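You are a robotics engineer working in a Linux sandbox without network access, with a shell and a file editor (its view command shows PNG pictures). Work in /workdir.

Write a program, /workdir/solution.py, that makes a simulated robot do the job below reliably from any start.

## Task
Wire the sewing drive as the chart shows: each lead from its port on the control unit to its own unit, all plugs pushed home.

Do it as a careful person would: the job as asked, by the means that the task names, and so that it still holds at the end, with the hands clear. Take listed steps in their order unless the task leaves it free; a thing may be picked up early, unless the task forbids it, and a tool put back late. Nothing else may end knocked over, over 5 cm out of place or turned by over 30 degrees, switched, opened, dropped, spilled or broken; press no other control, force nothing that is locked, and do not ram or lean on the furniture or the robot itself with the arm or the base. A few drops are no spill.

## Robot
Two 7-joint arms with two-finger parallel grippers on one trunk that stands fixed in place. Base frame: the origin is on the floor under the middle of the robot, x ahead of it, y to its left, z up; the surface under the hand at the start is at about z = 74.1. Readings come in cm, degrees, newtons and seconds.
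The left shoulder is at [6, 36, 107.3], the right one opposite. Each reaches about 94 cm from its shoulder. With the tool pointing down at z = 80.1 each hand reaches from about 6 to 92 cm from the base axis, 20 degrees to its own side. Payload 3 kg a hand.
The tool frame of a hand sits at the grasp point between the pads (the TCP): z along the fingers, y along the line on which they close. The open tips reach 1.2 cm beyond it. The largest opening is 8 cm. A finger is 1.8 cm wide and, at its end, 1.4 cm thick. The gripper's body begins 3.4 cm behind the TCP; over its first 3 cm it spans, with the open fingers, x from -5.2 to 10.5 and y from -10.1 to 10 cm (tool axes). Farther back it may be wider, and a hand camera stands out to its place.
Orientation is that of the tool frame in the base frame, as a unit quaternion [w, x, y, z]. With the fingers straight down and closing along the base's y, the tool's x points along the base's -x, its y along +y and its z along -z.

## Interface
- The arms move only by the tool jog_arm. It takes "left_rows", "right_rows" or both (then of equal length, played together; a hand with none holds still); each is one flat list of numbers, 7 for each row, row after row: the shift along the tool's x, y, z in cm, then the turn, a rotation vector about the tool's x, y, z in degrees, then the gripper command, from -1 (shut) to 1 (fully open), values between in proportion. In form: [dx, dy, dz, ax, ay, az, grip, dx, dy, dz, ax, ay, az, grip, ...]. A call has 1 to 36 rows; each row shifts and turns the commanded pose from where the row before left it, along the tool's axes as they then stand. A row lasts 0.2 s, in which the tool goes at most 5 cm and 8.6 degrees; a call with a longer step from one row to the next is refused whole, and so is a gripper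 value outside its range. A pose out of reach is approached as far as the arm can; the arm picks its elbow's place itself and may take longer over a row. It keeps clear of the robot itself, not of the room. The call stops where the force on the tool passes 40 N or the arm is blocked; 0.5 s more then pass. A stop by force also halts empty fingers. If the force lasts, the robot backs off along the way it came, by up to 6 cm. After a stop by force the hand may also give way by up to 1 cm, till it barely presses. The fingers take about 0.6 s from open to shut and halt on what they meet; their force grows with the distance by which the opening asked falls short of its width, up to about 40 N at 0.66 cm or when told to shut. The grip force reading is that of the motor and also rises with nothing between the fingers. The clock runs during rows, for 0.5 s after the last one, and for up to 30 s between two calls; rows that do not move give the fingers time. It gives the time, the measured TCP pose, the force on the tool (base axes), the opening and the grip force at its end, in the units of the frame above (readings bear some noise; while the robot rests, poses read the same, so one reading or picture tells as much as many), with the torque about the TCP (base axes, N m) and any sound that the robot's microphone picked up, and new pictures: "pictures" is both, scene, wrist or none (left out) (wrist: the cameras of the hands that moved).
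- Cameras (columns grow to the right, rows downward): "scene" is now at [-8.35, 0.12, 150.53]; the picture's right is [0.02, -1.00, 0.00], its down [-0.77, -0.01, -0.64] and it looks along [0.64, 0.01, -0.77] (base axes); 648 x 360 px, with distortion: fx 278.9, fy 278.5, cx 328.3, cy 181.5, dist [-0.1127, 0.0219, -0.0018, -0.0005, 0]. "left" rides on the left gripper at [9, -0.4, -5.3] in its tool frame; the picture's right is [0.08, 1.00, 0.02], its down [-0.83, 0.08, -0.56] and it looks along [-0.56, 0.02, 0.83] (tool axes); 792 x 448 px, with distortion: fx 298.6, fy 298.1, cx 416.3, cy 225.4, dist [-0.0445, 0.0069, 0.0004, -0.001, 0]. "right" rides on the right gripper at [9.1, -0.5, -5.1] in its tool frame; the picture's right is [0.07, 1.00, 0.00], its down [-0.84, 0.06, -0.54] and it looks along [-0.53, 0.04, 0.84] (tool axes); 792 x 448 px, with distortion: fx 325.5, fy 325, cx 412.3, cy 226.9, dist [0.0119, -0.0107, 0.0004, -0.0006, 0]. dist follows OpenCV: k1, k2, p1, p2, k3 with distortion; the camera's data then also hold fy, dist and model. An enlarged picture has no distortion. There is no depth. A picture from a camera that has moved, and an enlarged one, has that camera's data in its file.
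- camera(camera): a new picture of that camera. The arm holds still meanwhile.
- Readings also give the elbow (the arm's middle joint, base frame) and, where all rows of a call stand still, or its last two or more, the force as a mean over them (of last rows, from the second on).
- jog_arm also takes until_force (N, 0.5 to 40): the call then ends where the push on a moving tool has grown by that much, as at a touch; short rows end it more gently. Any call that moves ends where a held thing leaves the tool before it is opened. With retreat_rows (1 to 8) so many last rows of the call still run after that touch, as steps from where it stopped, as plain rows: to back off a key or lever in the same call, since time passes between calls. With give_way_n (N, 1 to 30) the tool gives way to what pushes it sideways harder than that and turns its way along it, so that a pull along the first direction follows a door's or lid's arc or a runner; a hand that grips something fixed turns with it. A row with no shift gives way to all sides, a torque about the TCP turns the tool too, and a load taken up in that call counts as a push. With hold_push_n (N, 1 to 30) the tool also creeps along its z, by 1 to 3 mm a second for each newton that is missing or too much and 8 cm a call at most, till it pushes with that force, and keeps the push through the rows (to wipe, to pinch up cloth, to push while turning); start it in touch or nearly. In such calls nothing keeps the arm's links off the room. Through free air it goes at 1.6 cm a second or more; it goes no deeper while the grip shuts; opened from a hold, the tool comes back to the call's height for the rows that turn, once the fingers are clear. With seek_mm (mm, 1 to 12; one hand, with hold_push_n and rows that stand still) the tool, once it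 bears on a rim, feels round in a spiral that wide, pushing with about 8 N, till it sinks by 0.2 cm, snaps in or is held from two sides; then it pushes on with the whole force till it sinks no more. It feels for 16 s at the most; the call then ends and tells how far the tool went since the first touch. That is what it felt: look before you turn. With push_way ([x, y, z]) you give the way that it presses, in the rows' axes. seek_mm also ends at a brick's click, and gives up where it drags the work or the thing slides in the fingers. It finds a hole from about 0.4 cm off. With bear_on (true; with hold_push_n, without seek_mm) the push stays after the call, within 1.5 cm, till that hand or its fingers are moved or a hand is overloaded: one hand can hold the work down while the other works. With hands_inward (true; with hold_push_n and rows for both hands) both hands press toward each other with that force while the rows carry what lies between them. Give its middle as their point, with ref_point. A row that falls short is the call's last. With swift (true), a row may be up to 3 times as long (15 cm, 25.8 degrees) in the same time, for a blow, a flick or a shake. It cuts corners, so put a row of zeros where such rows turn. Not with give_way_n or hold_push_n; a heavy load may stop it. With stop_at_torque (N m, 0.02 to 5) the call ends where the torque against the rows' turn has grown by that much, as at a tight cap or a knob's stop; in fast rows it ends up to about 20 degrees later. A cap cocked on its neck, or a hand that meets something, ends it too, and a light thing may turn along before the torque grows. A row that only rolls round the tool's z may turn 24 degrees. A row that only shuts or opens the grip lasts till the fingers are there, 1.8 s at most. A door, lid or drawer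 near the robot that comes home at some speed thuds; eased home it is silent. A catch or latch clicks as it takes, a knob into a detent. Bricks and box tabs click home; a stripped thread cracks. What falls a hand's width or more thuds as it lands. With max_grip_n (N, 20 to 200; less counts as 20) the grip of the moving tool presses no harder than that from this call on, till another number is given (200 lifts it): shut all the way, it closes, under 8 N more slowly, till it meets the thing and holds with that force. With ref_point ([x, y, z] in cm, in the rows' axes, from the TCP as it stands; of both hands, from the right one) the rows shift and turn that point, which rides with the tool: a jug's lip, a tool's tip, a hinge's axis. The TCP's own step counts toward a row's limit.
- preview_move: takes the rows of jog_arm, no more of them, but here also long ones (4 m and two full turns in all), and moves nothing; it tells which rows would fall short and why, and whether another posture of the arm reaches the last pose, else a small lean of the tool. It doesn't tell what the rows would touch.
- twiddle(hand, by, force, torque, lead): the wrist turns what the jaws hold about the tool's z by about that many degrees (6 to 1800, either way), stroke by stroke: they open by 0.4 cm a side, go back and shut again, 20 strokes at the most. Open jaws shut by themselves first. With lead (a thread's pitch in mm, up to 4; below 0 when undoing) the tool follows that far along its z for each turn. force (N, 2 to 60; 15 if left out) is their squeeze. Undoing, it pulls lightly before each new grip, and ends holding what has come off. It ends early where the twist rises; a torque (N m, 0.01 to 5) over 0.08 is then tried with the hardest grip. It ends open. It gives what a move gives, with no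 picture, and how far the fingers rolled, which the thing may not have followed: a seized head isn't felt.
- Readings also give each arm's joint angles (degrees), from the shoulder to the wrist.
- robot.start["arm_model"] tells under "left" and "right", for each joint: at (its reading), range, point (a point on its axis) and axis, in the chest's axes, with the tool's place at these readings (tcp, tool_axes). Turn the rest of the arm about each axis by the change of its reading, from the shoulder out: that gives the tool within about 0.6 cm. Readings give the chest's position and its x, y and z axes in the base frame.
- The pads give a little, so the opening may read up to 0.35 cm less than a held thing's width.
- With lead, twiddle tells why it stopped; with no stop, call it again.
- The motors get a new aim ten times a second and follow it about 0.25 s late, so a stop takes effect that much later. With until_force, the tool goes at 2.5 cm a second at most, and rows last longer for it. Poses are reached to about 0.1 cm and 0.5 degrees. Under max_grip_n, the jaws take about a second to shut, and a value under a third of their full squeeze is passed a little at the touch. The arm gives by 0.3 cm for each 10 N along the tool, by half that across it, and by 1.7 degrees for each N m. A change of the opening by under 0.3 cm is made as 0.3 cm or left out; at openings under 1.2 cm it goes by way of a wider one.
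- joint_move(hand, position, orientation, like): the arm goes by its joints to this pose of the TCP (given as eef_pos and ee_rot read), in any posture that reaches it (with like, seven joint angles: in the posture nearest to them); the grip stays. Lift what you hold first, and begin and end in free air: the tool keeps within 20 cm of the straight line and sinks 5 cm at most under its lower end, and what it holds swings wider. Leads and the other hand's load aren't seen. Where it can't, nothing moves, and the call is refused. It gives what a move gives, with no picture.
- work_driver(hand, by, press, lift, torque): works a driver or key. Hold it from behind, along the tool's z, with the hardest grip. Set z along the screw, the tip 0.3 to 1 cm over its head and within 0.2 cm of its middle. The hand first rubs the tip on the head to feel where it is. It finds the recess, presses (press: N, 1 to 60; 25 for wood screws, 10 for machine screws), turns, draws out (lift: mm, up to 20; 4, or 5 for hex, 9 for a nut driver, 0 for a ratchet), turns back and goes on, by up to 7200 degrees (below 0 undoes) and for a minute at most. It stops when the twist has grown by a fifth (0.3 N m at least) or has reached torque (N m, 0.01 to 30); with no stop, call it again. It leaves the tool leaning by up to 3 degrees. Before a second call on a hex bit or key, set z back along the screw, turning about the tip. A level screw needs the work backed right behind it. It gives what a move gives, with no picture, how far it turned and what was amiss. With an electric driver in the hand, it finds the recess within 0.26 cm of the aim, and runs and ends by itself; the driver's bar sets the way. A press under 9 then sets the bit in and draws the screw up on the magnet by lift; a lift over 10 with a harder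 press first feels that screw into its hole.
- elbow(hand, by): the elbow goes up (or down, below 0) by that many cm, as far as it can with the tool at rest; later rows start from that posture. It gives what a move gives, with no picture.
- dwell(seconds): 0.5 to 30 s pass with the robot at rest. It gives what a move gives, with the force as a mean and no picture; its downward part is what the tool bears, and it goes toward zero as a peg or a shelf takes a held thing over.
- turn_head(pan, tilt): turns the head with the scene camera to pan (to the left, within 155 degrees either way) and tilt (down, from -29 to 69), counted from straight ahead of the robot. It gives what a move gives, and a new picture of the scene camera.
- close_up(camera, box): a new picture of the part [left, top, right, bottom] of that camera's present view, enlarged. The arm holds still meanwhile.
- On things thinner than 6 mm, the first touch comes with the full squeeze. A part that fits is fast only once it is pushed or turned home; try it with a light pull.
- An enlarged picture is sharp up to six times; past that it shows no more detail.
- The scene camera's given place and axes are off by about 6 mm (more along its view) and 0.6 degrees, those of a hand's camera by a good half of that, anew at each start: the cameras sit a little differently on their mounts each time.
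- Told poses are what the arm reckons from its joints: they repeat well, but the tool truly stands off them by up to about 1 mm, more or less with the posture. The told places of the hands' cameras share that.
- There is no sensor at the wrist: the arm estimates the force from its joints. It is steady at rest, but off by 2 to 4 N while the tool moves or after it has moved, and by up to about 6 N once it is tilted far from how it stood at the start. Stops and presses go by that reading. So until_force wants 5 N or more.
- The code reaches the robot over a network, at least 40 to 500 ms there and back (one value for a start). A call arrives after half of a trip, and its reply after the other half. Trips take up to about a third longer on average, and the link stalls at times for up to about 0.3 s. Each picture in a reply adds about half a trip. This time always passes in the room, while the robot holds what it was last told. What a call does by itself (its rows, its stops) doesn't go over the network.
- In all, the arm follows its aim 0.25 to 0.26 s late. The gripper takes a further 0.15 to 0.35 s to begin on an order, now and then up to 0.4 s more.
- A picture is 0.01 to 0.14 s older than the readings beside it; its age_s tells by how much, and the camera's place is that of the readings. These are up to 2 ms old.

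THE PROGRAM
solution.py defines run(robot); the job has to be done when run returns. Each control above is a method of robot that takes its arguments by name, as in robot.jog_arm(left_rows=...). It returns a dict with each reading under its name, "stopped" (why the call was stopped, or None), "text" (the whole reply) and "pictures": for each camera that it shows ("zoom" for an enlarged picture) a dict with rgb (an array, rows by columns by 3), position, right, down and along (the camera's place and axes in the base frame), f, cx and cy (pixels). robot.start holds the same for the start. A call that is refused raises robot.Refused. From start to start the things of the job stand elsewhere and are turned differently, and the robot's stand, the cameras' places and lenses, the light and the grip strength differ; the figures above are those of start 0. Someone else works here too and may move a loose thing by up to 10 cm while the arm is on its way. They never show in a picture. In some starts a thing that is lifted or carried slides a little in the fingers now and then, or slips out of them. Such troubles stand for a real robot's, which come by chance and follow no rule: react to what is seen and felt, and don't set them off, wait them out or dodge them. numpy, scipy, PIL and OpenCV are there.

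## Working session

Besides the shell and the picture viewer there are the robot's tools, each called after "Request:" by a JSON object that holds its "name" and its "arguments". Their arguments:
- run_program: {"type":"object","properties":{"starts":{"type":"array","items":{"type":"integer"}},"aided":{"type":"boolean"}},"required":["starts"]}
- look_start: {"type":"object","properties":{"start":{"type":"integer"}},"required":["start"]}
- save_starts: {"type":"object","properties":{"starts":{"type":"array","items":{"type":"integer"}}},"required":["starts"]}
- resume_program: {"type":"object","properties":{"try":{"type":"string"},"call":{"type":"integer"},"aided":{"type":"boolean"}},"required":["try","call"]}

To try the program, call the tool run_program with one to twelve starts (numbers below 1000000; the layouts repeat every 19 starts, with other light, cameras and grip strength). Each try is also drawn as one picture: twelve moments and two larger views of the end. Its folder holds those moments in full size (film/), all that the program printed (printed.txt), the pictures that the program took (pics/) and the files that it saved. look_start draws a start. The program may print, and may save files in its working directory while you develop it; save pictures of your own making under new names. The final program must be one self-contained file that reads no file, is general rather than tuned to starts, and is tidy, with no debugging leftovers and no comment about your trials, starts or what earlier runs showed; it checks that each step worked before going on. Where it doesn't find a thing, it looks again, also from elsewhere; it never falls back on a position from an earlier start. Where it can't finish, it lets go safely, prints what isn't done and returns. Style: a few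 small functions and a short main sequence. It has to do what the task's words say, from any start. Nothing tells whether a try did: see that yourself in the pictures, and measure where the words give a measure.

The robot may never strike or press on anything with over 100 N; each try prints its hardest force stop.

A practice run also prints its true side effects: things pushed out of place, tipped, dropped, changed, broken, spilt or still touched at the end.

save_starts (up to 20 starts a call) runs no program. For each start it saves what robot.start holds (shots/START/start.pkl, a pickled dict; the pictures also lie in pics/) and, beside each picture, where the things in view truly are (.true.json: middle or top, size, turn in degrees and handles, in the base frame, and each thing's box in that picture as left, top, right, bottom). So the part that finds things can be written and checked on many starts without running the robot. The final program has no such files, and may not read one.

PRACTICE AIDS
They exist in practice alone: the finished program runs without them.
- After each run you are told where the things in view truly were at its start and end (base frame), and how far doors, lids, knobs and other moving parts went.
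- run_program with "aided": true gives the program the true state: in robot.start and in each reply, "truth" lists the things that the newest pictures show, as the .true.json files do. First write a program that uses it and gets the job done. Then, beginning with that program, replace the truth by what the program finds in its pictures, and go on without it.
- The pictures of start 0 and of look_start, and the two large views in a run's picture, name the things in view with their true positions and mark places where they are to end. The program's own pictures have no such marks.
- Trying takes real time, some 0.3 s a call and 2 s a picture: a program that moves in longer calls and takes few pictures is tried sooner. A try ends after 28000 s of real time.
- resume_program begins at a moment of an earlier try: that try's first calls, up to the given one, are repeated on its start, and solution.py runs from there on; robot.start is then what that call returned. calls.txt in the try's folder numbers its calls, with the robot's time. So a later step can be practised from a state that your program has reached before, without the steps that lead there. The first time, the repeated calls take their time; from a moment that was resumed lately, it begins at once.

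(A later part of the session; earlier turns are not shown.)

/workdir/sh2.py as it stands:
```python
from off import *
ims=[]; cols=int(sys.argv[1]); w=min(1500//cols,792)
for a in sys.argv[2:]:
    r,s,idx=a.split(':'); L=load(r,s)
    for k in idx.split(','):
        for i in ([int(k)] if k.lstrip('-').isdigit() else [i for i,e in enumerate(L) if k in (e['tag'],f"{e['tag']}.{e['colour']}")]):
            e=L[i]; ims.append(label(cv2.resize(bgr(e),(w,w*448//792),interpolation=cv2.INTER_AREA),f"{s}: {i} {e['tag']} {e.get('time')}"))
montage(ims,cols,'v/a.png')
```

View /workdir/runs/026_start17/film.png

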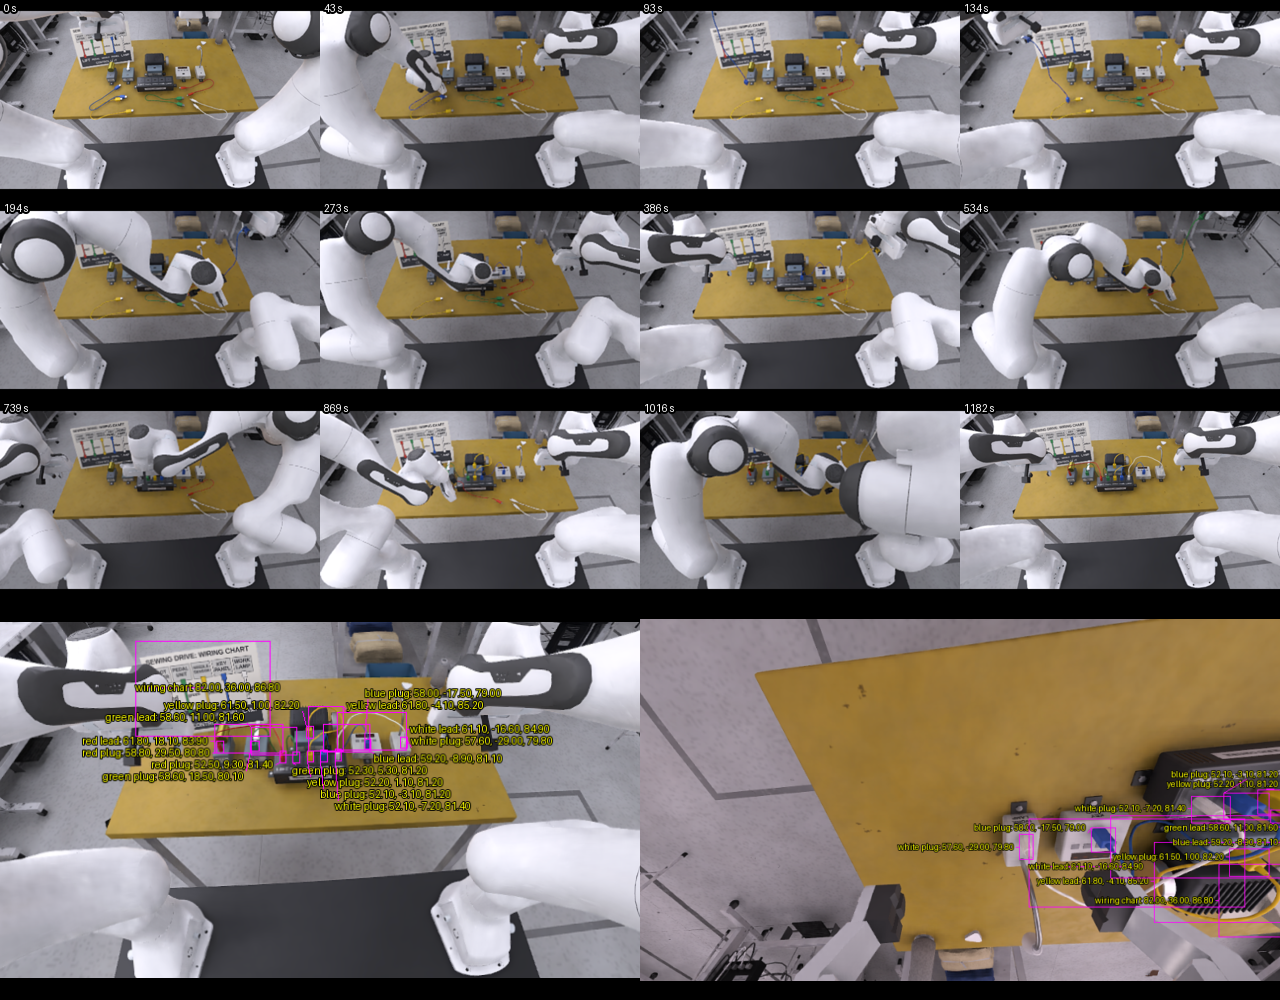

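```bash
cd /workdir && for s in 0 3 4 5 8 9 13 17; do echo "== $s"; grep -E "LEAD|push|seated" runs/026_start$s/notes.txt | sed -E 's/ +/ /g; s/#[0-9]+ true.*//' | cut -c1-90 | awk '/LEAD/{printf "\n%s |", $3; next} /seated/{printf " <%s>", $4; next} {sub(/^ ?[0-9.]+ push/,""); gsub(/None/,""); printf "%s;", $0}'; echo; done
```

```text
== 0

yellow | 0 [ 0.1 0.02 -0.04] [0.3, -0.4, -0.8] snap stopped in row 3 (right hand): it s; <unit> 0 [-0.05 -0.03 -0.03] [-2.5, 0.7, -0.4] snap stopped in row 3 (left hand): it ; <port>
blue |
blue |
blue |
green | 0 [ 0.09 -0.13 0.01] [0.2, 0.0, -1.2] snap stopped in row 3 (left hand): it sa; <unit> 0 [-0.46 -0.02 -0.47] [-1.4, -0.1, 3.2] snap stopped in row 3 (right hand): it; <port>
red | 0 [-0.17 -0.03 -0.09] [-1.3, 2.3, 2.3] snap stopped in row 3 (left hand): it s; <unit> 0 [ 0.31 -0.05 -0.14] [-1.0, -1.7, 1.7] snap stopped in row 3 (right hand): it; <port>
white | 0 [-0.1 -0.08 0.01] [-1.5, -1.8, 3.0] snap stopped in row 3 (right hand): it s; <unit> 0 [-0.01 0.05 -0.09] [0.7, 0.8, -0.8] snap stopped in row 3 (left hand): it sa; <port>
blue | 0 [-0.16 0.01 -0.34] [-3.5, -2.2, 5.0] snap stopped in row 3 (right hand): it ; <unit> 0 [-0.16 -0.5 0.31] [5.7, 4.3, 5.0]  ; -3 [-0.43 -0.58 0.34] [6.2, 4.6, 3.2]  ; 4 [ 0.62 -0.44 -0.15] [3.8, 2.8, 4.6]  ; -8 [-0.16 -0.54 0.05] [6.1, 3.8, 5.7]  ; 9 [ 0.98 0.19 -0.59] [-5.8, 5.6, 7.8]  ; -13 [-0.07 -0.22 0.02] [3.4, 6.7, 7.0]  ;
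== 3

yellow | 0 [-0. -0.04 0.01] [-2.0, 2.9, 2.5] snap stopped in row 3 (right hand): it san; <unit> 0 [-0.03 -0.08 -0.08] [4.2, -1.9, 0.7] snap stopped in row 3 (left hand): it s; <port>
green | 0 [-0.05 -0.06 -0.12] [1.8, 2.8, 1.7] snap stopped in row 3 (left hand): it sa; <unit> 0 [-0.15 -0.01 -0.09] [-1.2, -0.6, 2.2] snap stopped in row 3 (right hand): it; <port>
blue | 0 [-0.14 0.01 0.02] [-1.8, 0.7, 1.9] snap stopped in row 3 (right hand): it sa; <unit> 0 [ 0.04 -0.04 -0.14] [0.6, 2.3, 2.7] snap stopped in row 3 (left hand): it sa; <port>
white | 0 [-0.01 -0.07 -0.1 ] [-3.0, 0.1, 5.3] snap stopped in row 3 (right hand): it ; <unit> 0 [ 0.06 -0. -0.24] [0.9, 1.4, -1.3] snap stopped in row 3 (left hand): it san; <port>
red | 0 [-0.14 -0.11 -0.19] [1.2, -0.5, -0.3] snap stopped in row 3 (left hand): it ; <unit> 0 [-0.15 -0.1 -0.07] [-3.2, 1.8, 4.0] snap stopped in row 3 (right hand): it s; <port>
== 4

yellow |
yellow | 0 [-0.75 -0.72 1.45] [1.8, -5.0, 10.1]  ; -3 [ 0.4 -0. 0.99] [0.2, -0.8, 1.1]  stopped in row 3 (right hand): it san; 4 [0.41 0.14 1.05] [-4.6, -2.5, 2.9]  stopped in row 3 (right hand): it sa; 0 [-0.09 -0.07 -0.09] [0.4, -0.1, -0.8] snap stopped in row 3 (right hand): it; <unit> 0 [ 0.02 0.09 -0.19] [-0.4, 0.1, -0.7] snap stopped in row 3 (left hand): it s; <port>
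green |
== 5

yellow | 0 [-0.08 0.01 0. ] [1.0, -0.1, -0.2] snap stopped in row 3 (left hand): it san; <unit> 0 [ 0.12 0.02 -0.15] [1.5, 0.6, 1.0] snap stopped in row 3 (right hand): it sa; <port>
green |
green | 0 [-0.04 0.04 -0.06] [1.3, -0.6, 0.9] snap stopped in row 3 (left hand): it sa; <unit> 0 [ 0.58 -0.07 1.37] [0.6, -0.7, 6.0]  ; -3 [0.14 0.46 1.21] [-2.0, 1.6, 5.7]  ; 4 [-0.44 -0.12 1.16] [1.6, -3.6, 5.4]  ; -8 [-0.63 -0.52 1.2 ] [6.0, -2.0, 11.5]  ; 9 [0.99 0.09 0.62] [-2.6, 3.2, 6.9]  ; -13 [-0.12 -0.24 1.06] [1.1, 4.7, 8.8]  ; 0 [ 0.03 0.06 -0.06] [0.8, -0.9, 0.8] snap stopped in row 3 (left hand): it sa; <unit> 0 [ 0.03 -0.04 -0. ] [0.8, -1.7, 2.0] snap stopped in row 3 (right hand): it s; <port>
blue |
blue | 0 [0.04 0.01 0.14] [2.1, -0.4, 0.8]  stopped in row 3 (right hand): it san; -3 [0.13 0.02 0.35] [1.6, -1.8, 1.2]  stopped in row 3 (right hand): it sa; 4 [ 0.14 -0.08 -0.25] [3.5, 0.1, -0.4] snap stopped in row 3 (right hand): it ; <unit> 0 [-0.08 -0.02 0.06] [-0.5, -0.9, 0.9] snap stopped in row 3 (left hand): it s; <port>
red | 0 [-0.1 0.03 -0.11] [0.9, 0.1, 0.5] snap stopped in row 3 (left hand): it sank; <unit> 0 [-0.11 -0.05 -0.05] [1.3, -1.9, 2.8] snap stopped in row 3 (right hand): it ; <port>
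white | 0 [-0.09 -0.09 -0.03] [-2.4, -1.7, 13.1] snap ;
== 8

yellow | 0 [-0.12 0.01 -0.02] [-0.7, -1.4, 0.9] snap stopped in row 3 (left hand): it s; <unit> 0 [-0.09 -0.07 -0.09] [1.0, -0.8, 0.1] snap stopped in row 3 (right hand): it ; <port>
red |
green | 0 [-0.14 -0. -0.06] [-1.6, -1.2, 2.3] snap stopped in row 3 (left hand): it sa; <unit> 0 [ 0.02 0.01 -0.03] [3.1, -1.9, -0.4] snap stopped in row 3 (right hand): it ; <port>
blue | 0 [-0.06 0.02 -0.01] [-0.1, -2.9, 0.3] snap stopped in row 3 (right hand): it ; <unit> 0 [ 0. -0.01 -0.03] [0.0, 0.3, 1.8] snap stopped in row 3 (left hand): it sank; <port>
== 9

yellow | 0 [-0.19 -0.01 -0.26] [1.7, 0.2, 2.2] snap stopped in row 3 (right hand): it s; <unit> 0 [-0.06 0.02 -0.13] [-5.0, 0.1, 2.9] snap stopped in row 3 (left hand): it sa; <port>
green | 0 [ 0.05 -0. -0.15] [3.3, -3.8, -0.2] snap stopped in row 3 (left hand): it sa; <unit> 0 [-0.07 0.03 -0.11] [1.4, 1.8, -0.6] snap stopped in row 3 (right hand): it s; <port>
blue | 0 [-0.13 0.03 -0.06] [-1.5, 1.8, 2.9] snap stopped in row 3 (right hand): it s; <unit> 0 [ 0.18 0.05 -0.2 ] [-3.9, 0.4, 1.6] snap stopped in row 3 (left hand): it sa; <port>
red | 0 [ 0.03 0.01 -0.13] [-3.1, -2.6, 2.6] snap stopped in row 3 (left hand): it s; <unit> 0 [-0.23 -0.02 -0.04] [0.9, 1.7, 1.7] snap stopped in row 3 (right hand): it s; <port>
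white | 0 [-0.25 0.02 -0. ] [-3.6, 3.7, 3.2] snap stopped in row 3 (right hand): it sa; <unit> 0 [0.08 0.35 1.22] [-6.5, -6.4, 8.5]  ; -3 [ 0.42 -0.27 1.11] [2.6, 0.3, 6.1]  ; 4 [ 0.25 -0.56 1.25] [2.7, 1.5, 7.3]  ; -8 [-0.27 0.51 1.18] [-6.7, 6.2, 9.7]  ; 9 [ 0.61 -0.51 1.19] [3.5, 3.2, 6.3]  ; -13 [-1.05 0.77 1.21] [-2.9, -3.6, 5.0]  ; 0 [-0.11 0.1 0.47] [3.7, -0.4, -0.2]  stopped in row 3 (left hand): the ar; -3 [-0.24 0.03 0.33] [3.6, 2.1, -1.5]  stopped in row 3 (right hand): it s; 4 [-0.12 0.03 -0.06] [0.2, 0.0, 2.3] snap stopped in row 3 (right hand): it sa; <unit> 0 [ 0.26 0.05 -0.02] [0.1, -0.4, -2.0]  stopped in row 3 (left hand): it s; -3 [0.04 0.02 0.23] [2.5, -2.9, 0.1]  stopped in row 3 (left hand): it san; 4 [ 0.17 0.06 -0.08] [-0.3, -2.7, -1.3]  stopped in row 3 (left hand): it ; -8 [-0.74 -0.01 0.33] [0.4, -2.3, 0.8]  stopped in row 3 (left hand): it s; 9 [0.1 0.15 0.37] [1.0, -2.5, 1.6]  ; -13 [-0.68 0.09 0.06] [-1.9, 1.6, 2.3]  stopped in row 3 (left hand): it s;
== 13

yellow | 0 [-0.06 0.02 -0.1 ] [0.1, 0.2, 3.4] snap stopped in row 3 (right hand): it sa; <unit> 0 [-0.07 0.03 -0.22] [-1.5, -1.3, -1.2] snap stopped in row 3 (left hand): it ; <port>
green | 0 [-0.16 -0.02 0.13] [-0.3, -0.1, 0.9] snap stopped in row 3 (left hand): it s; <unit>
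== 17

blue | 0 [-0.03 0.03 0.03] [-3.8, -1.0, 3.3] snap stopped in row 3 (right hand): it s; <unit> 0 [-0.01 -0.01 -0.06] [-1.9, 1.7, 1.3] snap stopped in row 3 (left hand): it s; <port>
yellow | 0 [ 0.03 0.05 -0.12] [0.4, 1.5, 0.3] snap stopped in row 3 (left hand): it san; <unit> 0 [ 0.05 -0.01 -0.02] [-2.4, -1.4, -0.3] snap stopped in row 3 (right hand): i; <port>
green | 0 [-0.05 -0.04 -0.02] [1.9, -0.3, -3.6] snap stopped in row 3 (left hand): it ; <unit> 0 [-0.07 0. -0.01] [0.1, 0.0, 0.1] snap stopped in row 3 (right hand): it sank; <port>
red |
red | 0 [-0.11 0.02 -0.16] [-0.5, 1.5, 1.6] snap stopped in row 3 (left hand): it sa; <unit> 0 [-0.1 -0.03 0.06] [-1.4, -0.1, 0.1] snap stopped in row 3 (right hand): it s; <port>
white | 0 [-0.26 0.02 -0. ] [-1.8, 0.3, 1.4] snap stopped in row 3 (right hand): it sa; <unit> 0 [-0.26 -0.02 -0.03] [-0.2, 2.6, 1.7] snap stopped in row 3 (left hand): it s; <port>
```

```bash
cd /workdir && awk '$1>=810' runs/026_start9/notes.txt | grep -vE "survey|choice" | cut -c1-230
```

```text
 810.8 LEAD white
 829.5 down 0.06 1.75 [ 0.  0. -1.]
 831.7 picked 0.45
 868.5 far 0.64 [-0.5  0.5  1.6] [121.  -6.   0.] #189 true [-0.04 -0.09  0.13] tilt 6/7 yaw 36
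 870.6 near [0.57 0.57 0.58 0.55] [-172.   -2.    5.] #190 true [-0.11  0.01  0.1 ] tilt 5/7 yaw -31
 870.6    joints [60, 43, -9, 93, -32, 8, 17] [-43, -13, 37, 106, 8, 84, 56]
 870.6 swing 0 96462 #193 true [-0.11  0.01  0.1 ] tilt 5/7 yaw -31
 876.9 before #194 true [-0.11  0.01  0.1 ] tilt 5/7 yaw -31
 876.9    joints [61, 59, -12, 76, -32, 5, 19]
 882.8    joints [-23, 28, 43, 128, -13, 24, -49] [-26, 18, 50, 124, -5, 46, 81]
 882.8 held 0.4 1.2 [-0.02  0.07 -0.06] [-0.  0.  1.] #196 true [ 0.03 -0.05  0.12] tilt 21/19 yaw -15
 889.0    joints [-29, 28, 49, 129, -9, 22, -53] [-6, 36, 28, 124, -37, 27, 106]
 920.5 far 0.53 [ 0.3 -0.   0.5] [ 90. -16.  10.] #199 true [-0.06 -0.12  0.04] tilt 19/19 yaw -64
 922.7 near [0.52 0.52 0.51 0.52] [-93.  17.  -9.] #200 true [0.04 0.14 0.05] tilt 19/19 yaw -61
 922.7    joints [-37, 21, 64, 87, -19, 84, -102] [15, 35, 26, 107, -89, 18, 57]
 922.7 swing 0 43254 #203 true [0.04 0.14 0.05] tilt 19/19 yaw -61
 928.5 before #204 true [0.04 0.14 0.05] tilt 19/19 yaw -61
 928.5    joints [16, 50, 29, 93, -140, 23, 95]
 934.2    joints [-32, 21, 54, 125, -15, 38, -44] [-39, 34, 58, 132, -42, 24, -15]
 934.2 held 0.54 1.23 [-0.07 -0.05 -0.19] [ 0. -1.  1.] #206 true [ 0.29 -0.01  0.06] tilt 21/23 yaw 9
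 937.4 held 0.52 1.23 [-0.06 -0.14 -0.17] [ 0. -2.  1.] #207 true [0.31 0.02 0.08] tilt 26/28 yaw 10
 941.0    joints [-19, 37, -2, 112, -65, -10, 53] [19, 57, 39, 73, -28, 43, -20]
 941.0 socket 0.99 [ 0.31 -0.06 -0.07] 0.0
 941.0 held 0.52 1.23 [-0.11  0.03 -0.18] [ 0. -1.  1.] #211 true [ 0.26 -0.03  0.12] tilt 2/3 yaw 11
 944.3 aim #212 true [ 0.29 -0.08  0.12] tilt 0/2 yaw 11
 949.0 push 0 [-0.25  0.02 -0.  ] [-3.6, 3.7, 3.2] snap stopped in row 3 (right hand): it sank and bears again, or is held from two sides; the commanded pose is now the measured one
 953.4 seated white unit #213 true [ 0.03 -0.03  0.07] tilt 0/4 yaw 10
 960.1 held 0.44 1.19 [ 0.02 -0.09 -0.15] [-0.  0.  1.] #214 true [0.08 0.02 0.16] tilt 26/24 yaw -15
 963.5    joints [46, 71, 3, 45, -38, 43, 64] [-94, 9, 62, 124, -10, 52, -20]
 963.5 socket 0.30 [-1.38  0.5  -0.5 ] 0.0
 963.5 held 0.46 1.19 [ 0.05 -0.03 -0.06] [-0.  1.  1.] #218 true [ 0.08 -0.    0.17] tilt 2/1 yaw -16
 967.1 aim #219 true [0.1  0.06 0.11] tilt 0/3 yaw -16
 984.1 push 0 [0.08 0.35 1.22] [-6.5, -6.4, 8.5] None None
 985.7 held 0.39 1.18 [ 0.    0.04 -0.12] [-0.  1.  1.] #220 true [ 0.11 -0.02  0.21] tilt 1/2 yaw -15
 988.2 aim #221 true [ 0.16 -0.09  0.16] tilt 3/5 yaw -16
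1005.7 push -3 [ 0.42 -0.27  1.11] [2.6, 0.3, 6.1] None None
1007.3 held 0.38 1.18 [-0.06  0.01 -0.02] [-0.  0.  1.] #222 true [0.17 0.02 0.16] tilt 3/5 yaw -16
1009.7 aim #223 true [ 0.2  -0.02  0.18] tilt 4/2 yaw -16
1027.0 push 4 [ 0.25 -0.56  1.25] [2.7, 1.5, 7.3] None None
1028.6 held 0.44 1.18 [-0.03 -0.01 -0.01] [-0.  1.  1.] #224 true [ 0.14 -0.02  0.13] tilt 4/3 yaw -16
1031.0 aim #225 true [ 0.2  -0.05  0.16] tilt 8/9 yaw -16
1048.2 push -8 [-0.27  0.51  1.18] [-6.7, 6.2, 9.7] None None
1049.8 held 0.33 1.18 [ 0.02  0.02 -0.01] [-0.  1.  1.] #226 true [ 0.14 -0.01  0.11] tilt 8/9 yaw -16
1052.5 aim #227 true [ 0.07 -0.01  0.19] tilt 9/8 yaw -15
1069.7 push 9 [ 0.61 -0.51  1.19] [3.5, 3.2, 6.3] None None
1071.3 held 0.45 1.18 [ 0.03 -0.04  0.05] [ 0. -0.  1.] #228 true [0.09 0.07 0.11] tilt 9/9 yaw -16
1074.1 aim #229 true [0.03 0.02 0.05] tilt 13/12 yaw -16
1089.7 push -13 [-1.05  0.77  1.21] [-2.9, -3.6, 5.0] None None
1091.3 SETBACK the white plug does not go in [] 
1091.3    joints [67, 67, -30, 67, -34, 22, 87] [-93, 9, 61, 124, -10, 52, -20]
1105.6    joints [38, 60, 16, 72, -19, 50, -18] [-84, -13, 69, 135, 16, 51, -20]
1127.3 held 0.57 1.23 [-0.04  0.01 -0.06] [-0. -0. -0.] #232 true [-0.03 -0.03  0.09] tilt 0/1 yaw 13
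1155.8 far 0.64 [ 2.4 -3.1  2. ] [ 39.  28. -31.] #234 true [0.06 0.07 0.12] tilt 41/42 yaw 22
1158.7 near [0.59 0.58 0.59 0.57] [ 35.  31. -29.] #235 true [0.08 0.03 0.12] tilt 42/42 yaw 26
1158.7    joints [62, 47, -8, 85, -31, 14, 18] [-82, -24, 67, 109, 23, 82, -138]
1158.7 swing 0 105012 #238 true [0.08 0.03 0.12] tilt 42/42 yaw 26
1165.1 before #239 true [0.08 0.03 0.12] tilt 42/42 yaw 26
1165.1    joints [83, 72, -45, 67, -37, 5, 38]
1172.2    joints [-21, 27, 42, 128, -11, 24, -50] [-79, -47, 97, 126, 67, 61, -83]
1172.2 held 0.45 1.23 [-0.02  0.05 -0.01] [-0.  0.  4.] #241 true [ 0.04 -0.05  0.05] tilt 24/21 yaw 58
1176.5 held 0.54 1.23 [-0.13 -0.01 -0.1 ] [-0. -0. -0.] #242 true [0.06 0.04 0.05] tilt 25/25 yaw 11
1180.6    joints [-132, -60, 119, 111, 110, 35, -73] [24, 54, 30, 73, -19, 42, -24]
1180.6 socket 0.99 [ 0.19 -0.08 -0.01] 0.0
1180.6 held 0.51 1.23 [-0.1   0.01 -0.02] [-0.  1. -0.] #246 true [0.1  0.01 0.04] tilt 1/1 yaw 12
1184.0 aim #247 true [0.05 0.01 0.02] tilt 0/1 yaw 12
1191.5 push 0 [-0.11  0.1   0.47] [3.7, -0.4, -0.2] None stopped in row 3 (left hand): the arm was blocked (arm near the other arm); the commanded pose is now the measured one
1193.1 held 0.52 1.25 [-0.04  0.02 -0.05] [-0. -1. -0.] #248 true [ 0.03 -0.06  0.04] tilt 2/2 yaw 13
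1195.4 aim #249 true [ 0.02 -0.03  0.03] tilt 3/5 yaw 13
1203.2 push -3 [-0.24  0.03  0.33] [3.6, 2.1, -1.5] None stopped in row 3 (right hand): it sank and bears again, or is held from two sides; the commanded pose is now the measured one
1204.9 held 0.56 1.23 [-0.04  0.04 -0.04] [-0. -1. -0.] #250 true [ 0.02 -0.04  0.09] tilt 4/6 yaw 12
1207.3 aim #251 true [ 0.05 -0.01  0.09] tilt 4/3 yaw 12
1214.9 push 4 [-0.12  0.03 -0.06] [0.2, 0.0, 2.3] snap stopped in row 3 (right hand): it sank and bears again, or is held from two sides; the commanded pose is now the measured one
1218.8 seated white unit #252 true [-0.05 -0.04  0.  ] tilt 0/2 yaw 12
1225.2 held 0.48 1.23 [-0.03  0.02 -0.05] [-0.  2.  4.] #253 true [0.12 0.03 0.22] tilt 29/26 yaw 57
1229.5    joints [50, 70, -5, 47, -29, 40, 62] [-135, -35, 94, 122, 40, 62, -55]
1229.5 socket 0.51 [-0.49 -0.06  0.09] 0.0
1229.5 held 0.45 1.23 [-0.    0.06 -0.04] [ 0. -1.  4.] #257 true [ 0.1  -0.1   0.16] tilt 4/1 yaw 59
1232.7 aim #258 true [ 0.07 -0.05  0.11] tilt 0/3 yaw 59
1240.7 push 0 [ 0.26  0.05 -0.02] [0.1, -0.4, -2.0] None stopped in row 3 (left hand): it sank and bears again, or is held from two sides; the commanded pose is now the measured one
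1242.3 held 0.39 1.23 [ 0.    0.06 -0.05] [ 0. -1.  4.] #259 true [ 0.07 -0.11  0.18] tilt 1/6 yaw 60
1244.7 aim #260 true [ 0.06 -0.03  0.1 ] tilt 3/8 yaw 60
1251.1 push -3 [0.04 0.02 0.23] [2.5, -2.9, 0.1] None stopped in row 3 (left hand): it sank and bears again, or is held from two sides; the commanded pose is now the measured one
1252.7 held 0.4 1.23 [ 0.01  0.03 -0.06] [-0.  1.  4.] #261 true [ 0.11 -0.05  0.21] tilt 5/9 yaw 60
1255.3 aim #262 true [ 0.04 -0.07  0.22] tilt 4/2 yaw 61
1261.6 push 4 [ 0.17  0.06 -0.08] [-0.3, -2.7, -1.3] None stopped in row 3 (left hand): it sank and bears again, or is held from two sides; the commanded pose is now the measured one
1263.2 held 0.38 1.23 [-0.12  0.   -0.04] [ 0. -2.  4.] #263 true [ 0.27 -0.08  0.17] tilt 3/5 yaw 61
1265.5 aim #264 true [0.28 0.02 0.07] tilt 8/16 yaw 59
1272.7 push -8 [-0.74 -0.01  0.33] [0.4, -2.3, 0.8] None stopped in row 3 (left hand): it sank and bears again, or is held from two sides; the commanded pose is now the measured one
1274.3 held 0.4 1.22 [-0.03  0.07 -0.13] [-0.  1.  4.] #265 true [ 0.22 -0.09  0.21] tilt 10/24 yaw 56
1277.0 aim #266 true [ 0.25 -0.05  0.2 ] tilt 9/6 yaw 59
1294.4 push 9 [0.1  0.15 0.37] [1.0, -2.5, 1.6] None None
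1296.0 held 0.4 1.23 [-0.05  0.08 -0.13] [ 0. -1.  4.] #267 true [ 0.21 -0.04  0.23] tilt 10/3 yaw 60
1298.8 aim #268 true [ 0.28 -0.07  0.17] tilt 13/25 yaw 57
1304.9 push -13 [-0.68  0.09  0.06] [-1.9, 1.6, 2.3] None stopped in row 3 (left hand): it sank and bears again, or is held from two sides; the commanded pose is now the measured one
1306.5 SETBACK the white plug does not go in [] 
1306.5    joints [67, 73, -34, 60, -34, 23, 88] [-135, -34, 94, 122, 40, 62, -55]
1306.5 real 2400 cpu 107
```

```bash
cd /workdir && for s in 0 3 4 5 8 9 13 17; do grep -E "socket|seated" runs/026_start$s/notes.txt | tail -n +4 | sed -E 's/ +/ /g' | awk -v s=$s '/socket/{if(p)printf "%s FAIL | ", p; $1="";$2="";p=$0; next} {printf "%s %s %s | ", p, substr($3,1,1), substr($4,1,1); p=""} END{print ""}'; done; python3 sh2.py 3 26:9:215,216,217,254,255,256,258,259,265
```

```text
  0.93 [0.11 0.05 0.05] -0.5 y u |   0.81 [-0.11 0.15 0.13] 0.6 y p |   0.79 [-0.13 0.22 0.16] 0.5 g u |   0.90 [-0.08 0.02 0.07] 0.0 g p |   0.90 [-0.14 0.22 0.04] -0.0 r u |   0.94 [-0.16 0.01 0.09] -0.0 r p |   0.98 [ 0.4 0.09 -0.02] -0.0 w u |   0.96 [0.09 0.17 0.04] -0.0 w p |   0.93 [0.15 0.09 0.06] 0.1 b u | 
  0.97 [ 0.17 0.05 -0.09] -0.3 y u |   0.90 [-0.08 -0.04 0.03] 0.3 y p |   0.84 [-0.2 -0.01 0.1 ] 0.1 g u |   0.91 [ 0.08 0.03 -0.08] 0.4 g p |   0.97 [ 0.22 0.05 -0.1 ] -0.2 b u |   0.87 [-0.08 -0.04 0.04] -0.1 b p |   0.97 [0.17 0.03 0.02] -0.0 w u |   0.90 [-0.15 -0.05 0.12] -0.0 w p |   0.98 [-0.19 0. -0.01] -0.0 r u |   0.94 [ 0.03 0.01 -0.07] -0.0 r p | 
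  0.92 [ 0.06 -0.11 -0.2 ] -0.1 FAIL |   0.94 [-0.12 -0.13 -0.08] -0.1 y u |   0.87 [-0.21 -0.19 0.14] 0.4 y p | 
  0.97 [-0.2 0.07 -0.09] -0.0 y u |   0.90 [-0.14 0.12 -0.01] 0.6 y p |   0.87 [-0.16 0.03 -0.02] 0.1 g u |   0.91 [-0.06 0.14 -0.09] 0.5 FAIL |   0.88 [-0.25 0.02 0.05] 0.1 g u |   0.89 [-0.06 0.13 -0.1 ] 0.7 g p |   0.88 [-0.23 0.17 0.07] 0.8 b u |   0.93 [ 0.09 0. -0.05] 0.2 b p |   1.00 [-0.34 0.02 0. ] 0.0 r u |   0.90 [-0.08 0.1 -0.1 ] 0.0 r p | 
  0.99 [ 0.02 0.09 -0.14] 0.0 y u |   0.91 [ 0.21 0.06 -0.14] -0.4 y p |   0.92 [ 0.02 0.06 -0.15] -0.1 g u |   0.94 [-0.02 0.06 -0. ] -0.2 g p |   0.96 [ 0.18 0.04 -0.16] 0.1 b u |   0.96 [ 0.02 0.05 -0.1 ] 0.1 b p | 
  0.99 [ 0.38 -0.15 -0.07] 0.2 y u |   0.85 [-0.27 -0.06 0.02] -0.3 y p |   0.87 [ 0.02 -0.04 0.06] 0.1 g u |   0.95 [ 0.15 -0.04 -0.12] 0.1 g p |   0.97 [ 0.21 -0.06 -0.1 ] 0.2 b u |   0.85 [-0.35 -0.05 0.04] -0.0 b p |   1.00 [ 0.2 -0.08 -0.06] 0.0 r u |   0.96 [ 0.06 -0.03 -0.04] 0.0 r p |   0.99 [ 0.31 -0.06 -0.07] 0.0 w u |   0.30 [-1.38 0.5 -0.5 ] 0.0 FAIL |   0.99 [ 0.19 -0.08 -0.01] 0.0 w u | 
  0.98 [ 0.13 -0.22 -0.01] -0.1 y u |   0.88 [ 0.15 0.12 -0.19] -0.7 y p |   0.89 [ 0.44 0.01 -0.15] -0.9 g u | 
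  0.96 [-0.23 -0.05 0.16] 0.2 b u |   0.94 [0.04 0.02 0.02] 0.0 b p |   0.94 [-0.3 0.04 -0. ] 0.2 y u |   0.87 [ 0.13 -0.09 0.09] 0.5 y p |   0.89 [-0.19 -0.03 0.02] 0.3 g u |   0.89 [ 0.23 -0.09 0.02] 0.5 g p |   0.99 [-0.26 -0.02 0. ] 0.0 r u |   0.86 [ 0.31 -0.09 -0.05] 0.0 r p |   0.95 [-0.29 -0.15 -0.04] 0.0 w u |   0.94 [ 0.1 0.02 -0.02] 0.0 w p | 
```

View /workdir/v/a.png

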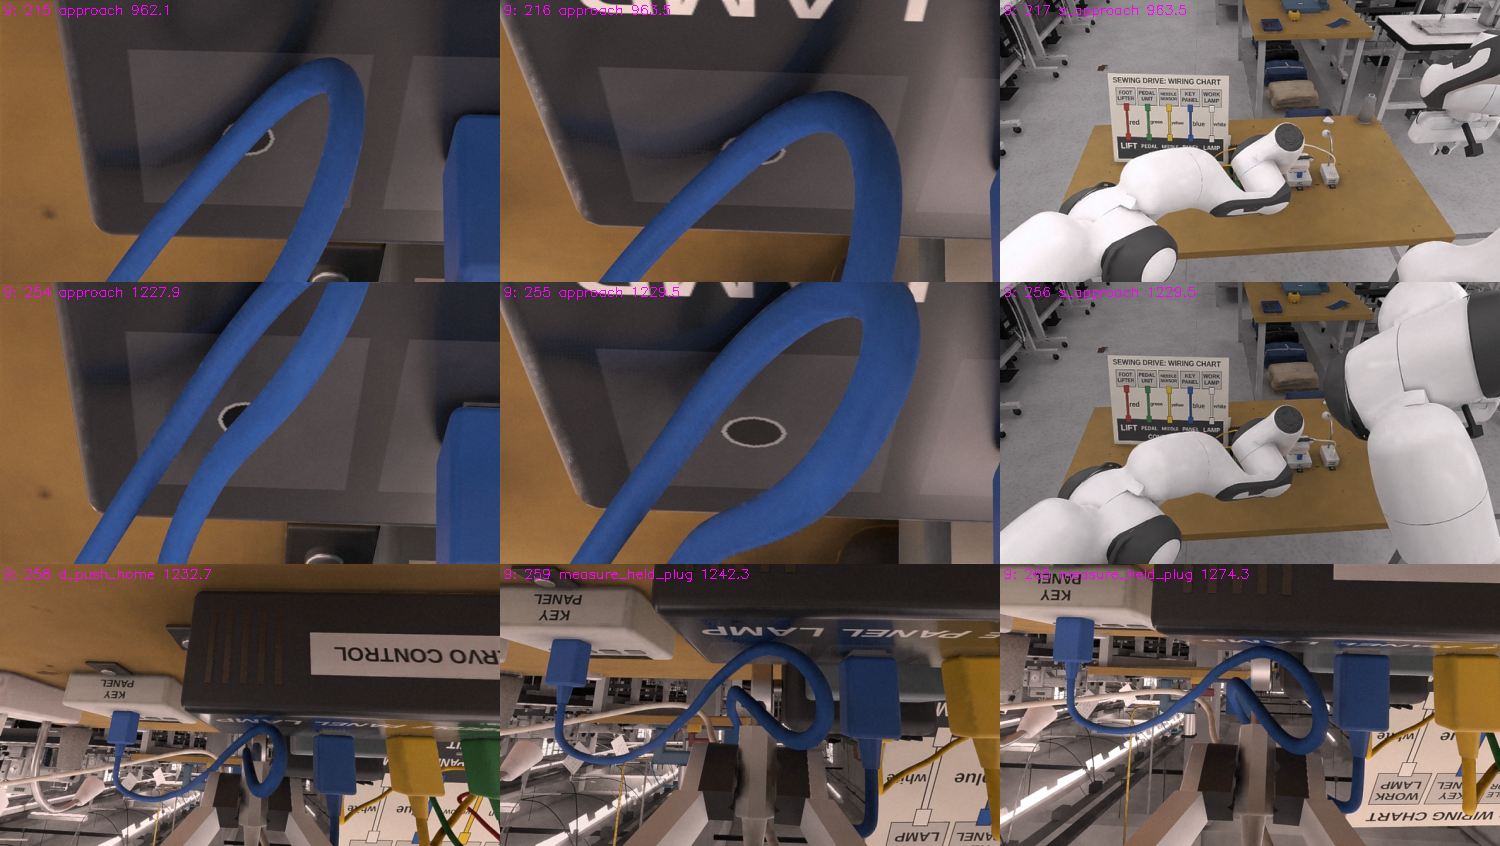

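```bash
cd /workdir && f(){ awk -v a=$2 -v b=$3 '$1>=a && $1<=b' runs/026_start$1/notes.txt | grep -vE "survey|choice|joints|swing|before" | sed -E 's/; the commanded.*//; s/stopped in row 3 //; s/ +/ /g' | cut -c1-150; }; f 0 1300 1440; echo; f 5 560 720; echo; f 4 330 425
```

```text
1323.7 far 0.42 [ 0.3 -2.3 6.5] [ 76. -45. -8.] #272 true [0.02 0.21 0.05] tilt 46/23 yaw -67
1325.4 near [0.41 0.41 0.43 0.41] [176. -5. 52.] #273 true [-0.3 -0.06 -0.58] tilt 52/23 yaw 13
1338.3 held 0.34 1.65 [-0.19 0.07 -0.07] [ -2. -4. -27.] #279 true [ 0.47 -0.03 -0.65] tilt 8/66 yaw -0
1342.0 held 0.5 1.74 [-0.02 -0.03 -0.04] [ 0. -0. 1.] #280 true [-0.15 0.13 -0.08] tilt 26/23 yaw 0
1346.0 socket 0.93 [0.15 0.09 0.06] 0.1
1346.0 held 0.45 1.74 [-0.02 -0.03 -0.05] [ 0. -0. 1.] #284 true [-0.18 0.11 -0.08] tilt 1/2 yaw 0
1348.6 aim #285 true [-0.13 0.16 -0.05] tilt 0/3 yaw 0
1353.3 push 0 [-0.16 0.01 -0.34] [-3.5, -2.2, 5.0] snap (right hand): it sank and bears again, or is held from two sides
1357.1 seated blue unit #286 true [ 0.07 0.12 -0.2 ] tilt 0/1 yaw 0
1364.5 held 0.35 1.65 [-0.19 0.07 -0.07] [ -2. -4. -27.] #287 true [ 0.38 -0.03 -0.63] tilt 4/71 yaw -0
1367.7 socket 0.90 [0.09 0.15 0.01] 0.6
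1367.7 held 0.34 1.65 [-0.19 0.07 -0.07] [ -2. -4. -27.] #291 true [ 0.39 0.03 -0.63] tilt 27/46 yaw 1
1370.6 aim #292 true [ 0.45 -0.02 -0.62] tilt 0/73 yaw -1
1388.5 push 0 [-0.16 -0.5 0.31] [5.7, 4.3, 5.0] None None
1390.1 held 0.29 1.65 [-0.19 0.07 -0.07] [ -2. -4. -27.] #293 true [ 0.45 -0.05 -0.6 ] tilt 0/74 yaw 0
1392.1 aim #294 true [ 0.53 0. -0.6 ] tilt 3/70 yaw 0
1410.0 push -3 [-0.43 -0.58 0.34] [6.2, 4.6, 3.2] None None
1411.6 held 0.31 1.65 [-0.06 -0.03 -0.36] [ 0. 1. -27.] #295 true [ 0.47 0.01 -0.28] tilt 6/72 yaw -0
1413.7 aim #296 true [ 0.47 0.04 -0.27] tilt 4/78 yaw 0
1432.0 push 4 [ 0.62 -0.44 -0.15] [3.8, 2.8, 4.6] None None
1433.6 held 0.33 1.65 [ 0.06 0.04 -0.3 ] [ 1. 2. -27.] #297 true [ 0.3 -0.02 -0.21] tilt 4/79 yaw -0
1435.8 aim #298 true [ 0.39 -0.01 -0.24] tilt 8/67 yaw -0

 588.0 far 0.64 [ 2.2 -1.2 -0. ] [ 70. -8. -27.] #120 true [ 0.23 0.05 -0.16] tilt 28/28 yaw 3
 589.8 near [0.64 0.65 0.43 0.64] [ 72. -8. -27.] #121 true [ 0.2 -0. -0.22] tilt 28/28 yaw 1
 618.6 far 0.6 [-0.3 -2.3 -0.1] [ -0. -5. -28.] #126 true [ 0.06 0.15 -0.09] tilt 28/25 yaw -0
 620.4 near [0.61 0.61 0.53 0.65] [-179. 7. 26.] #127 true [-0.07 -0.14 -0.2 ] tilt 27/25 yaw -2
 631.2 held 0.53 1.89 [-0.06 0.02 -0.18] [ 0. 1. -2.] #133 true [-0.07 0.08 -0.26] tilt 18/23 yaw 1
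 634.2 held 0.54 1.89 [-0.18 -0.03 -0.22] [ 0. 1. -2.] #134 true [ 0.06 0.04 -0.17] tilt 23/28 yaw 0
 638.6 socket 0.87 [-0.16 0.03 -0.02] 0.1
 638.6 held 0.55 1.89 [-0.21 0.01 -0.23] [ 0. 1. -2.] #138 true [ 0.14 0.07 -0.19] tilt 3/3 yaw 0
 641.2 aim #139 true [ 0.18 0.14 -0.17] tilt 0/5 yaw 1
 645.8 push 0 [-0.04 0.04 -0.06] [1.3, -0.6, 0.9] snap (left hand): it sank and bears again, or is held from two sides
 649.1 seated green unit #140 true [-0.01 0.13 -0.12] tilt 0/0 yaw -0
 655.5 held 0.31 1.89 [ 0. 0. -0.] [ -0. 0. -12.] #141 true [-0.37 -0.03 -0.33] tilt 13/19 yaw 0
 658.5 socket 0.91 [-0.06 0.14 -0.09] 0.5
 658.5 held 0.26 1.89 [ 0. 0. -0.] [ -0. 0. -12.] #145 true [-0.32 -0.01 -0.35] tilt 12/6 yaw -0
 661.2 aim #146 true [-0.3 0.04 -0.42] tilt 0/6 yaw -0
 678.5 push 0 [ 0.58 -0.07 1.37] [0.6, -0.7, 6.0] None None
 680.1 held 0.33 1.89 [-0.51 -0.03 -0.1 ] [ 0. 0. -12.] #147 true [ 0.07 0.03 -0.16] tilt 0/11 yaw 0
 682.0 aim #148 true [ 0.15 -0. -0.17] tilt 3/8 yaw 0
 699.5 push -3 [0.14 0.46 1.21] [-2.0, 1.6, 5.7] None None
 701.1 held 0.32 1.89 [-0.75 -0.01 0.09] [ 0. 0. -12.] #149 true [ 0.19 -0.01 -0.25] tilt 3/15 yaw -0
 703.2 aim #150 true [ 0.18 -0. -0.19] tilt 4/21 yaw 0

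 358.2 far 0.71 [1.1 0.5 0.7] [156. -11. 33.] #65 true [-0.07 0.09 -0.09] tilt 34/34 yaw -1
 360.0 near [0.66 0.66 0.5 0.62] [155. -12. 33.] #66 true [-0.06 0.03 -0.06] tilt 35/34 yaw -0
 370.9 held 0.39 2.21 [-0.04 -0.09 -0.12] [ -0. -0. -10.] #72 true [ 0.16 -0. -0.2 ] tilt 10/15 yaw -44
 373.9 held 0.39 2.21 [-0.05 -0.05 -0.13] [ -0. -0. -10.] #73 true [ 0.21 0.06 -0.17] tilt 14/20 yaw -44
 377.3 socket 0.92 [ 0.06 -0.11 -0.2 ] -0.1
 377.3 held 0.38 2.21 [ 0.04 -0.11 -0.2 ] [ 0. 0. -10.] #77 true [ 0.16 0.11 -0.14] tilt 11/5 yaw -45
 380.0 aim #78 true [ 0.14 0.14 -0.12] tilt 1/6 yaw -45
 390.8 push 0 [-0.75 -0.72 1.45] [1.8, -5.0, 10.1] None None
 392.4 held 0.42 2.19 [-0.15 -0.03 -0.14] [ -0. -1. -10.] #79 true [ 0.27 0.06 -0.18] tilt 2/8 yaw -49
 394.6 aim #80 true [ 0.32 0.08 -0.11] tilt 3/4 yaw -48
 411.6 push -3 [ 0.4 -0. 0.99] [0.2, -0.8, 1.1] None (right hand): it sank and bears again, or is held from two sides
 413.2 held 0.3 1.38 [-0.15 -0.03 -0.14] [ -0. -1. -10.] #81 true [ 0.55 -0. -0.15] tilt 2/32 yaw -90
 415.1 aim #82 true [ 0.47 0.01 -0.22] tilt 4/37 yaw -90
 422.6 push 4 [0.41 0.14 1.05] [-4.6, -2.5, 2.9] None (right hand): it sank and bears again, or is held from two sides
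 424.2 held 0.31 1.38 [ 2.31 -0.03 0.44] [ -0. -1. -10.] #83 true [-2. 0.04 -0.28] tilt 3/36 yaw -90
 424.2 SETBACK the yellow plug has slid in the fingers [] 
```

```bash
cd /workdir && f(){ awk -v a=$2 -v b=$3 '$1>=a && $1<=b' runs/026_start$1/notes.txt | grep -E "joints|SETBACK|seated|LEAD|before|near" | sed -E 's/; the commanded.*//; s/stopped in row 3 //; s/ +/ /g; s/#.*//; s/near .*/near/; s/out of reach, approached as far as the arm can//' | cut -c1-150 | awk '/joints/{printf "%s\n", $0; next} {printf "%s ", $0}'; }; f 4 0 200; echo; f 5 228 476; echo; f 13 16 400; echo; f 8 600 700; echo; f 5 1400 1450
```

```text
 18.3 LEAD yellow  81.9 near  81.9 joints [0, -14, 6, 112, 2, 82, 67] [26, 35, 26, 108, -94, 19, 62]
 87.0 before   87.0 joints [30, 49, 24, 93, -109, 20, 75]
 92.5 joints [12, 3, 14, 138, 14, 41, 70] [-47, 26, 65, 148, -49, 15, -4]
 98.6 joints [21, 28, 6, 139, -12, 14, 92] [-50, 25, 66, 150, -50, 10, -5]
 133.5 near  133.5 joints [34, 36, 19, 106, -91, 16, 62] [-87, 54, 121, 119, -44, 95, -73]
 139.2 before   139.2 joints [20, 59, 37, 87, -145, 11, 86]
 145.3 joints [17, 29, 4, 111, -160, -33, 107] [-70, 29, 94, 147, -42, 34, -7]
 147.7 SETBACK the right hand did not get there ['plug_in:855', 'approach:825'] ['left hand : row 3 (row 3: joint 5, 6 at its end (1 is at the shoulde  147.7 joints [8, 29, 11, 110, -164, -33, 108] [-53, 19, 81, 142, -34, 29, 15]
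 150.4 SETBACK the right hand did not get there ['plug_in:855', 'approach:825'] ['left hand : row 2 (row 2: joint 5, 6 at its end (1 is at the shoulde  150.4 joints [5, 28, 11, 111, -163, -33, 105] [-36, 16, 67, 138, -34, 29, 33]
 153.0 SETBACK the right hand did not get there ['plug_in:855', 'approach:825'] ['left hand : row 1 (row 1: joint 5, 6 at its end (1 is at the shoulde  153.0 joints [4, 27, 12, 111, -162, -33, 104] [-29, 17, 62, 136, -36, 31, 42]
 155.4 SETBACK the left hand did not get there [] ['left hand : row 1 (row 1: joint 5, 6 at its end (1 is at the shoulder); short by 0.5 cm and 2.0 de  155.4 joints [3, 26, 14, 112, -165, -32, 107] [-34, 17, 64, 139, -37, 25, 35]
 181.9 joints [-17, -4, 3, 136, 0, 48, -20] [-41, 32, 45, 147, -70, 24, 2]
 197.4 LEAD yellow 
 228.0 LEAD green  294.2 near  294.2 joints [0, -41, -3, 132, -2, 88, 71] [38, 37, 24, 104, -88, 17, 55]
 325.2 near  325.2 joints [17, -34, -10, 127, -5, 86, 25] [35, 33, 26, 110, -94, 16, 61]
 330.8 before   330.8 joints [39, 47, 24, 96, -106, 17, 70]
 336.3 joints [22, -15, 13, 156, 21, 40, 73] [-66, 23, 85, 160, -50, 14, -8]
 342.2 joints [31, 18, 4, 157, -14, 6, 104] [-71, 26, 87, 161, -52, 11, -10]
 374.6 near  374.6 joints [35, 37, 26, 105, -88, 20, 57] [-95, 66, 130, 126, -46, 103, -66]
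 403.5 near  403.5 joints [35, 36, 26, 107, -90, 19, 60] [-108, 62, 136, 133, -38, 98, -30]
 408.5 before   408.5 joints [39, 49, 24, 93, -138, 24, 89]
 413.9 joints [-71, 18, 91, 163, -46, 10, -3] [-81, 41, 107, 156, -52, 43, -4]
 420.1 SETBACK the left hand did not get there ['plug_in:855', 'approach:830', 'move:256'] ['left hand : row 1 (row 1: joint 3, 7 at its end (1 is at   420.1 joints [-156, -6, 163, 142, -109, 5, 118] [-42, 34, 76, 142, -55, 22, 3]
 426.3 SETBACK the left hand did not get there ['plug_in:855', 'approach:830', 'move:256'] ['left hand : row 1 (row 1: joint 3, 7 at its end (1 is at   426.3 joints [-156, -6, 163, 142, -110, 5, 120] [-43, 34, 76, 141, -54, 23, 2]
 434.6 SETBACK the left hand did not get there ['plug_in:855', 'approach:830', 'move:256'] ['left hand : row 1 (row 1: joint 3, 7 at its end (1 is at   434.6 joints [-156, -6, 164, 142, -110, 5, 119] [-42, 34, 76, 142, -54, 23, 3]
 443.5 joints [-98, -23, 147, 152, 56, 14, -70] [-71, 30, 85, 160, -61, 14, -2]
 456.0 joints [-147, 57, 125, 160, -46, 70, 18] [-57, 33, 57, 156, -80, 28, 2]
 475.0 LEAD green 
 16.6 LEAD yellow  83.7 near  83.7 joints [-5, -20, 8, 116, 3, 84, 66] [38, 32, 14, 108, -85, 12, 57]
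 89.5 before   89.5 joints [40, 47, 11, 90, -113, 6, 72]
 94.5 joints [7, -4, 21, 144, 17, 42, 71] [-55, 20, 75, 153, -37, 14, -15]
 100.6 joints [16, 22, 12, 146, -20, 14, 101] [-61, 23, 78, 155, -38, 10, -17]
 133.9 near  133.9 joints [44, 32, 14, 107, -80, 14, 54] [-96, 60, 129, 125, -43, 100, -70]
 163.8 near  163.8 joints [47, 28, 9, 112, -82, 11, 58] [-113, 56, 139, 134, -32, 94, -18]
 169.6 before   169.6 joints [34, 45, 26, 97, -138, 20, 99]
 175.1 joints [-55, 25, 74, 151, -41, 18, -18] [-78, 30, 103, 150, -40, 36, -11]
 181.5 joints [6, 38, 27, 105, -81, 30, 94] [-82, 37, 85, 147, -40, 27, -37]
 192.1 seated yellow unit   202.3 joints [10, 30, 27, 118, -88, 29, 107] [-31, -25, 21, 153, 11, 51, -17]
 211.8 seated yellow port   221.8 LEAD green  283.1 near  283.1 joints [40, 31, 16, 110, -87, 14, 60] [17, -27, -10, 121, -5, 86, -105]
 288.0 before   288.0 joints [44, 45, 14, 95, -100, 16, 74]
 293.4 joints [-55, 25, 74, 151, -41, 18, -18] [22, -8, 9, 152, 16, 29, -51]
 299.4 joints [-61, 27, 77, 153, -42, 14, -19] [23, 22, 6, 147, -12, 12, -27]
 333.8 near  333.8 joints [-87, 53, 121, 117, -43, 95, -74] [37, 34, 15, 106, -84, 14, 57]
 339.3 before   339.3 joints [23, 56, 32, 85, -140, 7, 85]
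 345.6 joints [-75, 31, 100, 148, -40, 37, -16] [45, 22, -27, 125, -137, -32, 96]
 353.8 joints [-18, 32, 34, 120, -102, 20, 101] [20, 24, 4, 110, -158, -33, 119]
 364.1 seated green unit   369.8 SETBACK the right hand did not get there ['plug_in:855', 'approach:825'] ['right hand : row 1 (row 1: joint 6, 7 at its end (1 is at the should  369.8 joints [-47, -20, 35, 147, 15, 50, -25] [27, 24, -4, 111, -154, -32, 120]
 376.0 SETBACK the right hand did not get there ['plug_in:855', 'approach:825'] ['right hand : row 1 (row 1: joint 6, 7 at its end (1 is at the should  376.0 joints [-46, -20, 33, 147, 14, 51, -26] [37, 23, -14, 112, -149, -33, 120]
 381.7 SETBACK the right hand did not get there ['plug_in:855', 'approach:825'] ['right hand : row 1 (row 1: joint 6, 7 at its end (1 is at the should  381.7 joints [-46, -20, 34, 147, 14, 50, -25] [37, 22, -14, 112, -148, -33, 120]
 386.9 SETBACK it found no way there; nothing moved ['travel:286', 'unwind:276']   386.9 joints [-49, -18, 33, 146, 12, 50, -28] [37, 22, -14, 113, -148, -33, 120]

 604.9 near  604.9 joints [30, 37, 24, 105, -92, 18, 60] [-88, 54, 122, 119, -44, 95, -73]
 612.5 before   612.5 joints [18, 60, 40, 87, -148, 13, 85]
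 618.5 joints [-47, 26, 65, 147, -44, 16, -14] [-67, 33, 91, 144, -45, 38, -12]
 625.7 joints [-18, 37, 32, 116, -105, 20, 102] [-40, 32, 65, 135, -40, 21, -15]
 636.7 seated blue unit   649.0 joints [19, 34, 18, 111, -82, 28, 105] [-121, 36, 111, 143, -40, 58, 17]
 660.5 seated blue port   667.5 SETBACK it found no way there; nothing moved []   667.5 joints [-15, -17, 15, 149, 6, 47, -4] [-115, 33, 116, 146, -37, 56, 27]

1412.3 near 1412.3 joints [-98, 71, 133, 130, -46, 107, -62] [41, 34, 21, 106, -85, 17, 56]
1417.8 before  1417.8 joints [48, 47, 17, 92, -100, 22, 66]
1424.1 joints [-83, 42, 109, 158, -54, 42, 5] [-66, 22, 85, 160, -47, 13, -10]
1432.6 joints [-114, -39, 120, 142, -47, -29, 70] [-41, 32, 75, 141, -57, 22, 12]
1447.8 SETBACK the right hand did not get there ['plug_in:863', 'move:256'] ['right hand : row 2 (row 2: joint 3, 6 at its end (1 is at the shoulder); 1447.8 joints [-41, 32, 75, 141, -57, 22, 12] [-147, -33, 163, 146, 0, -33, 20]
```

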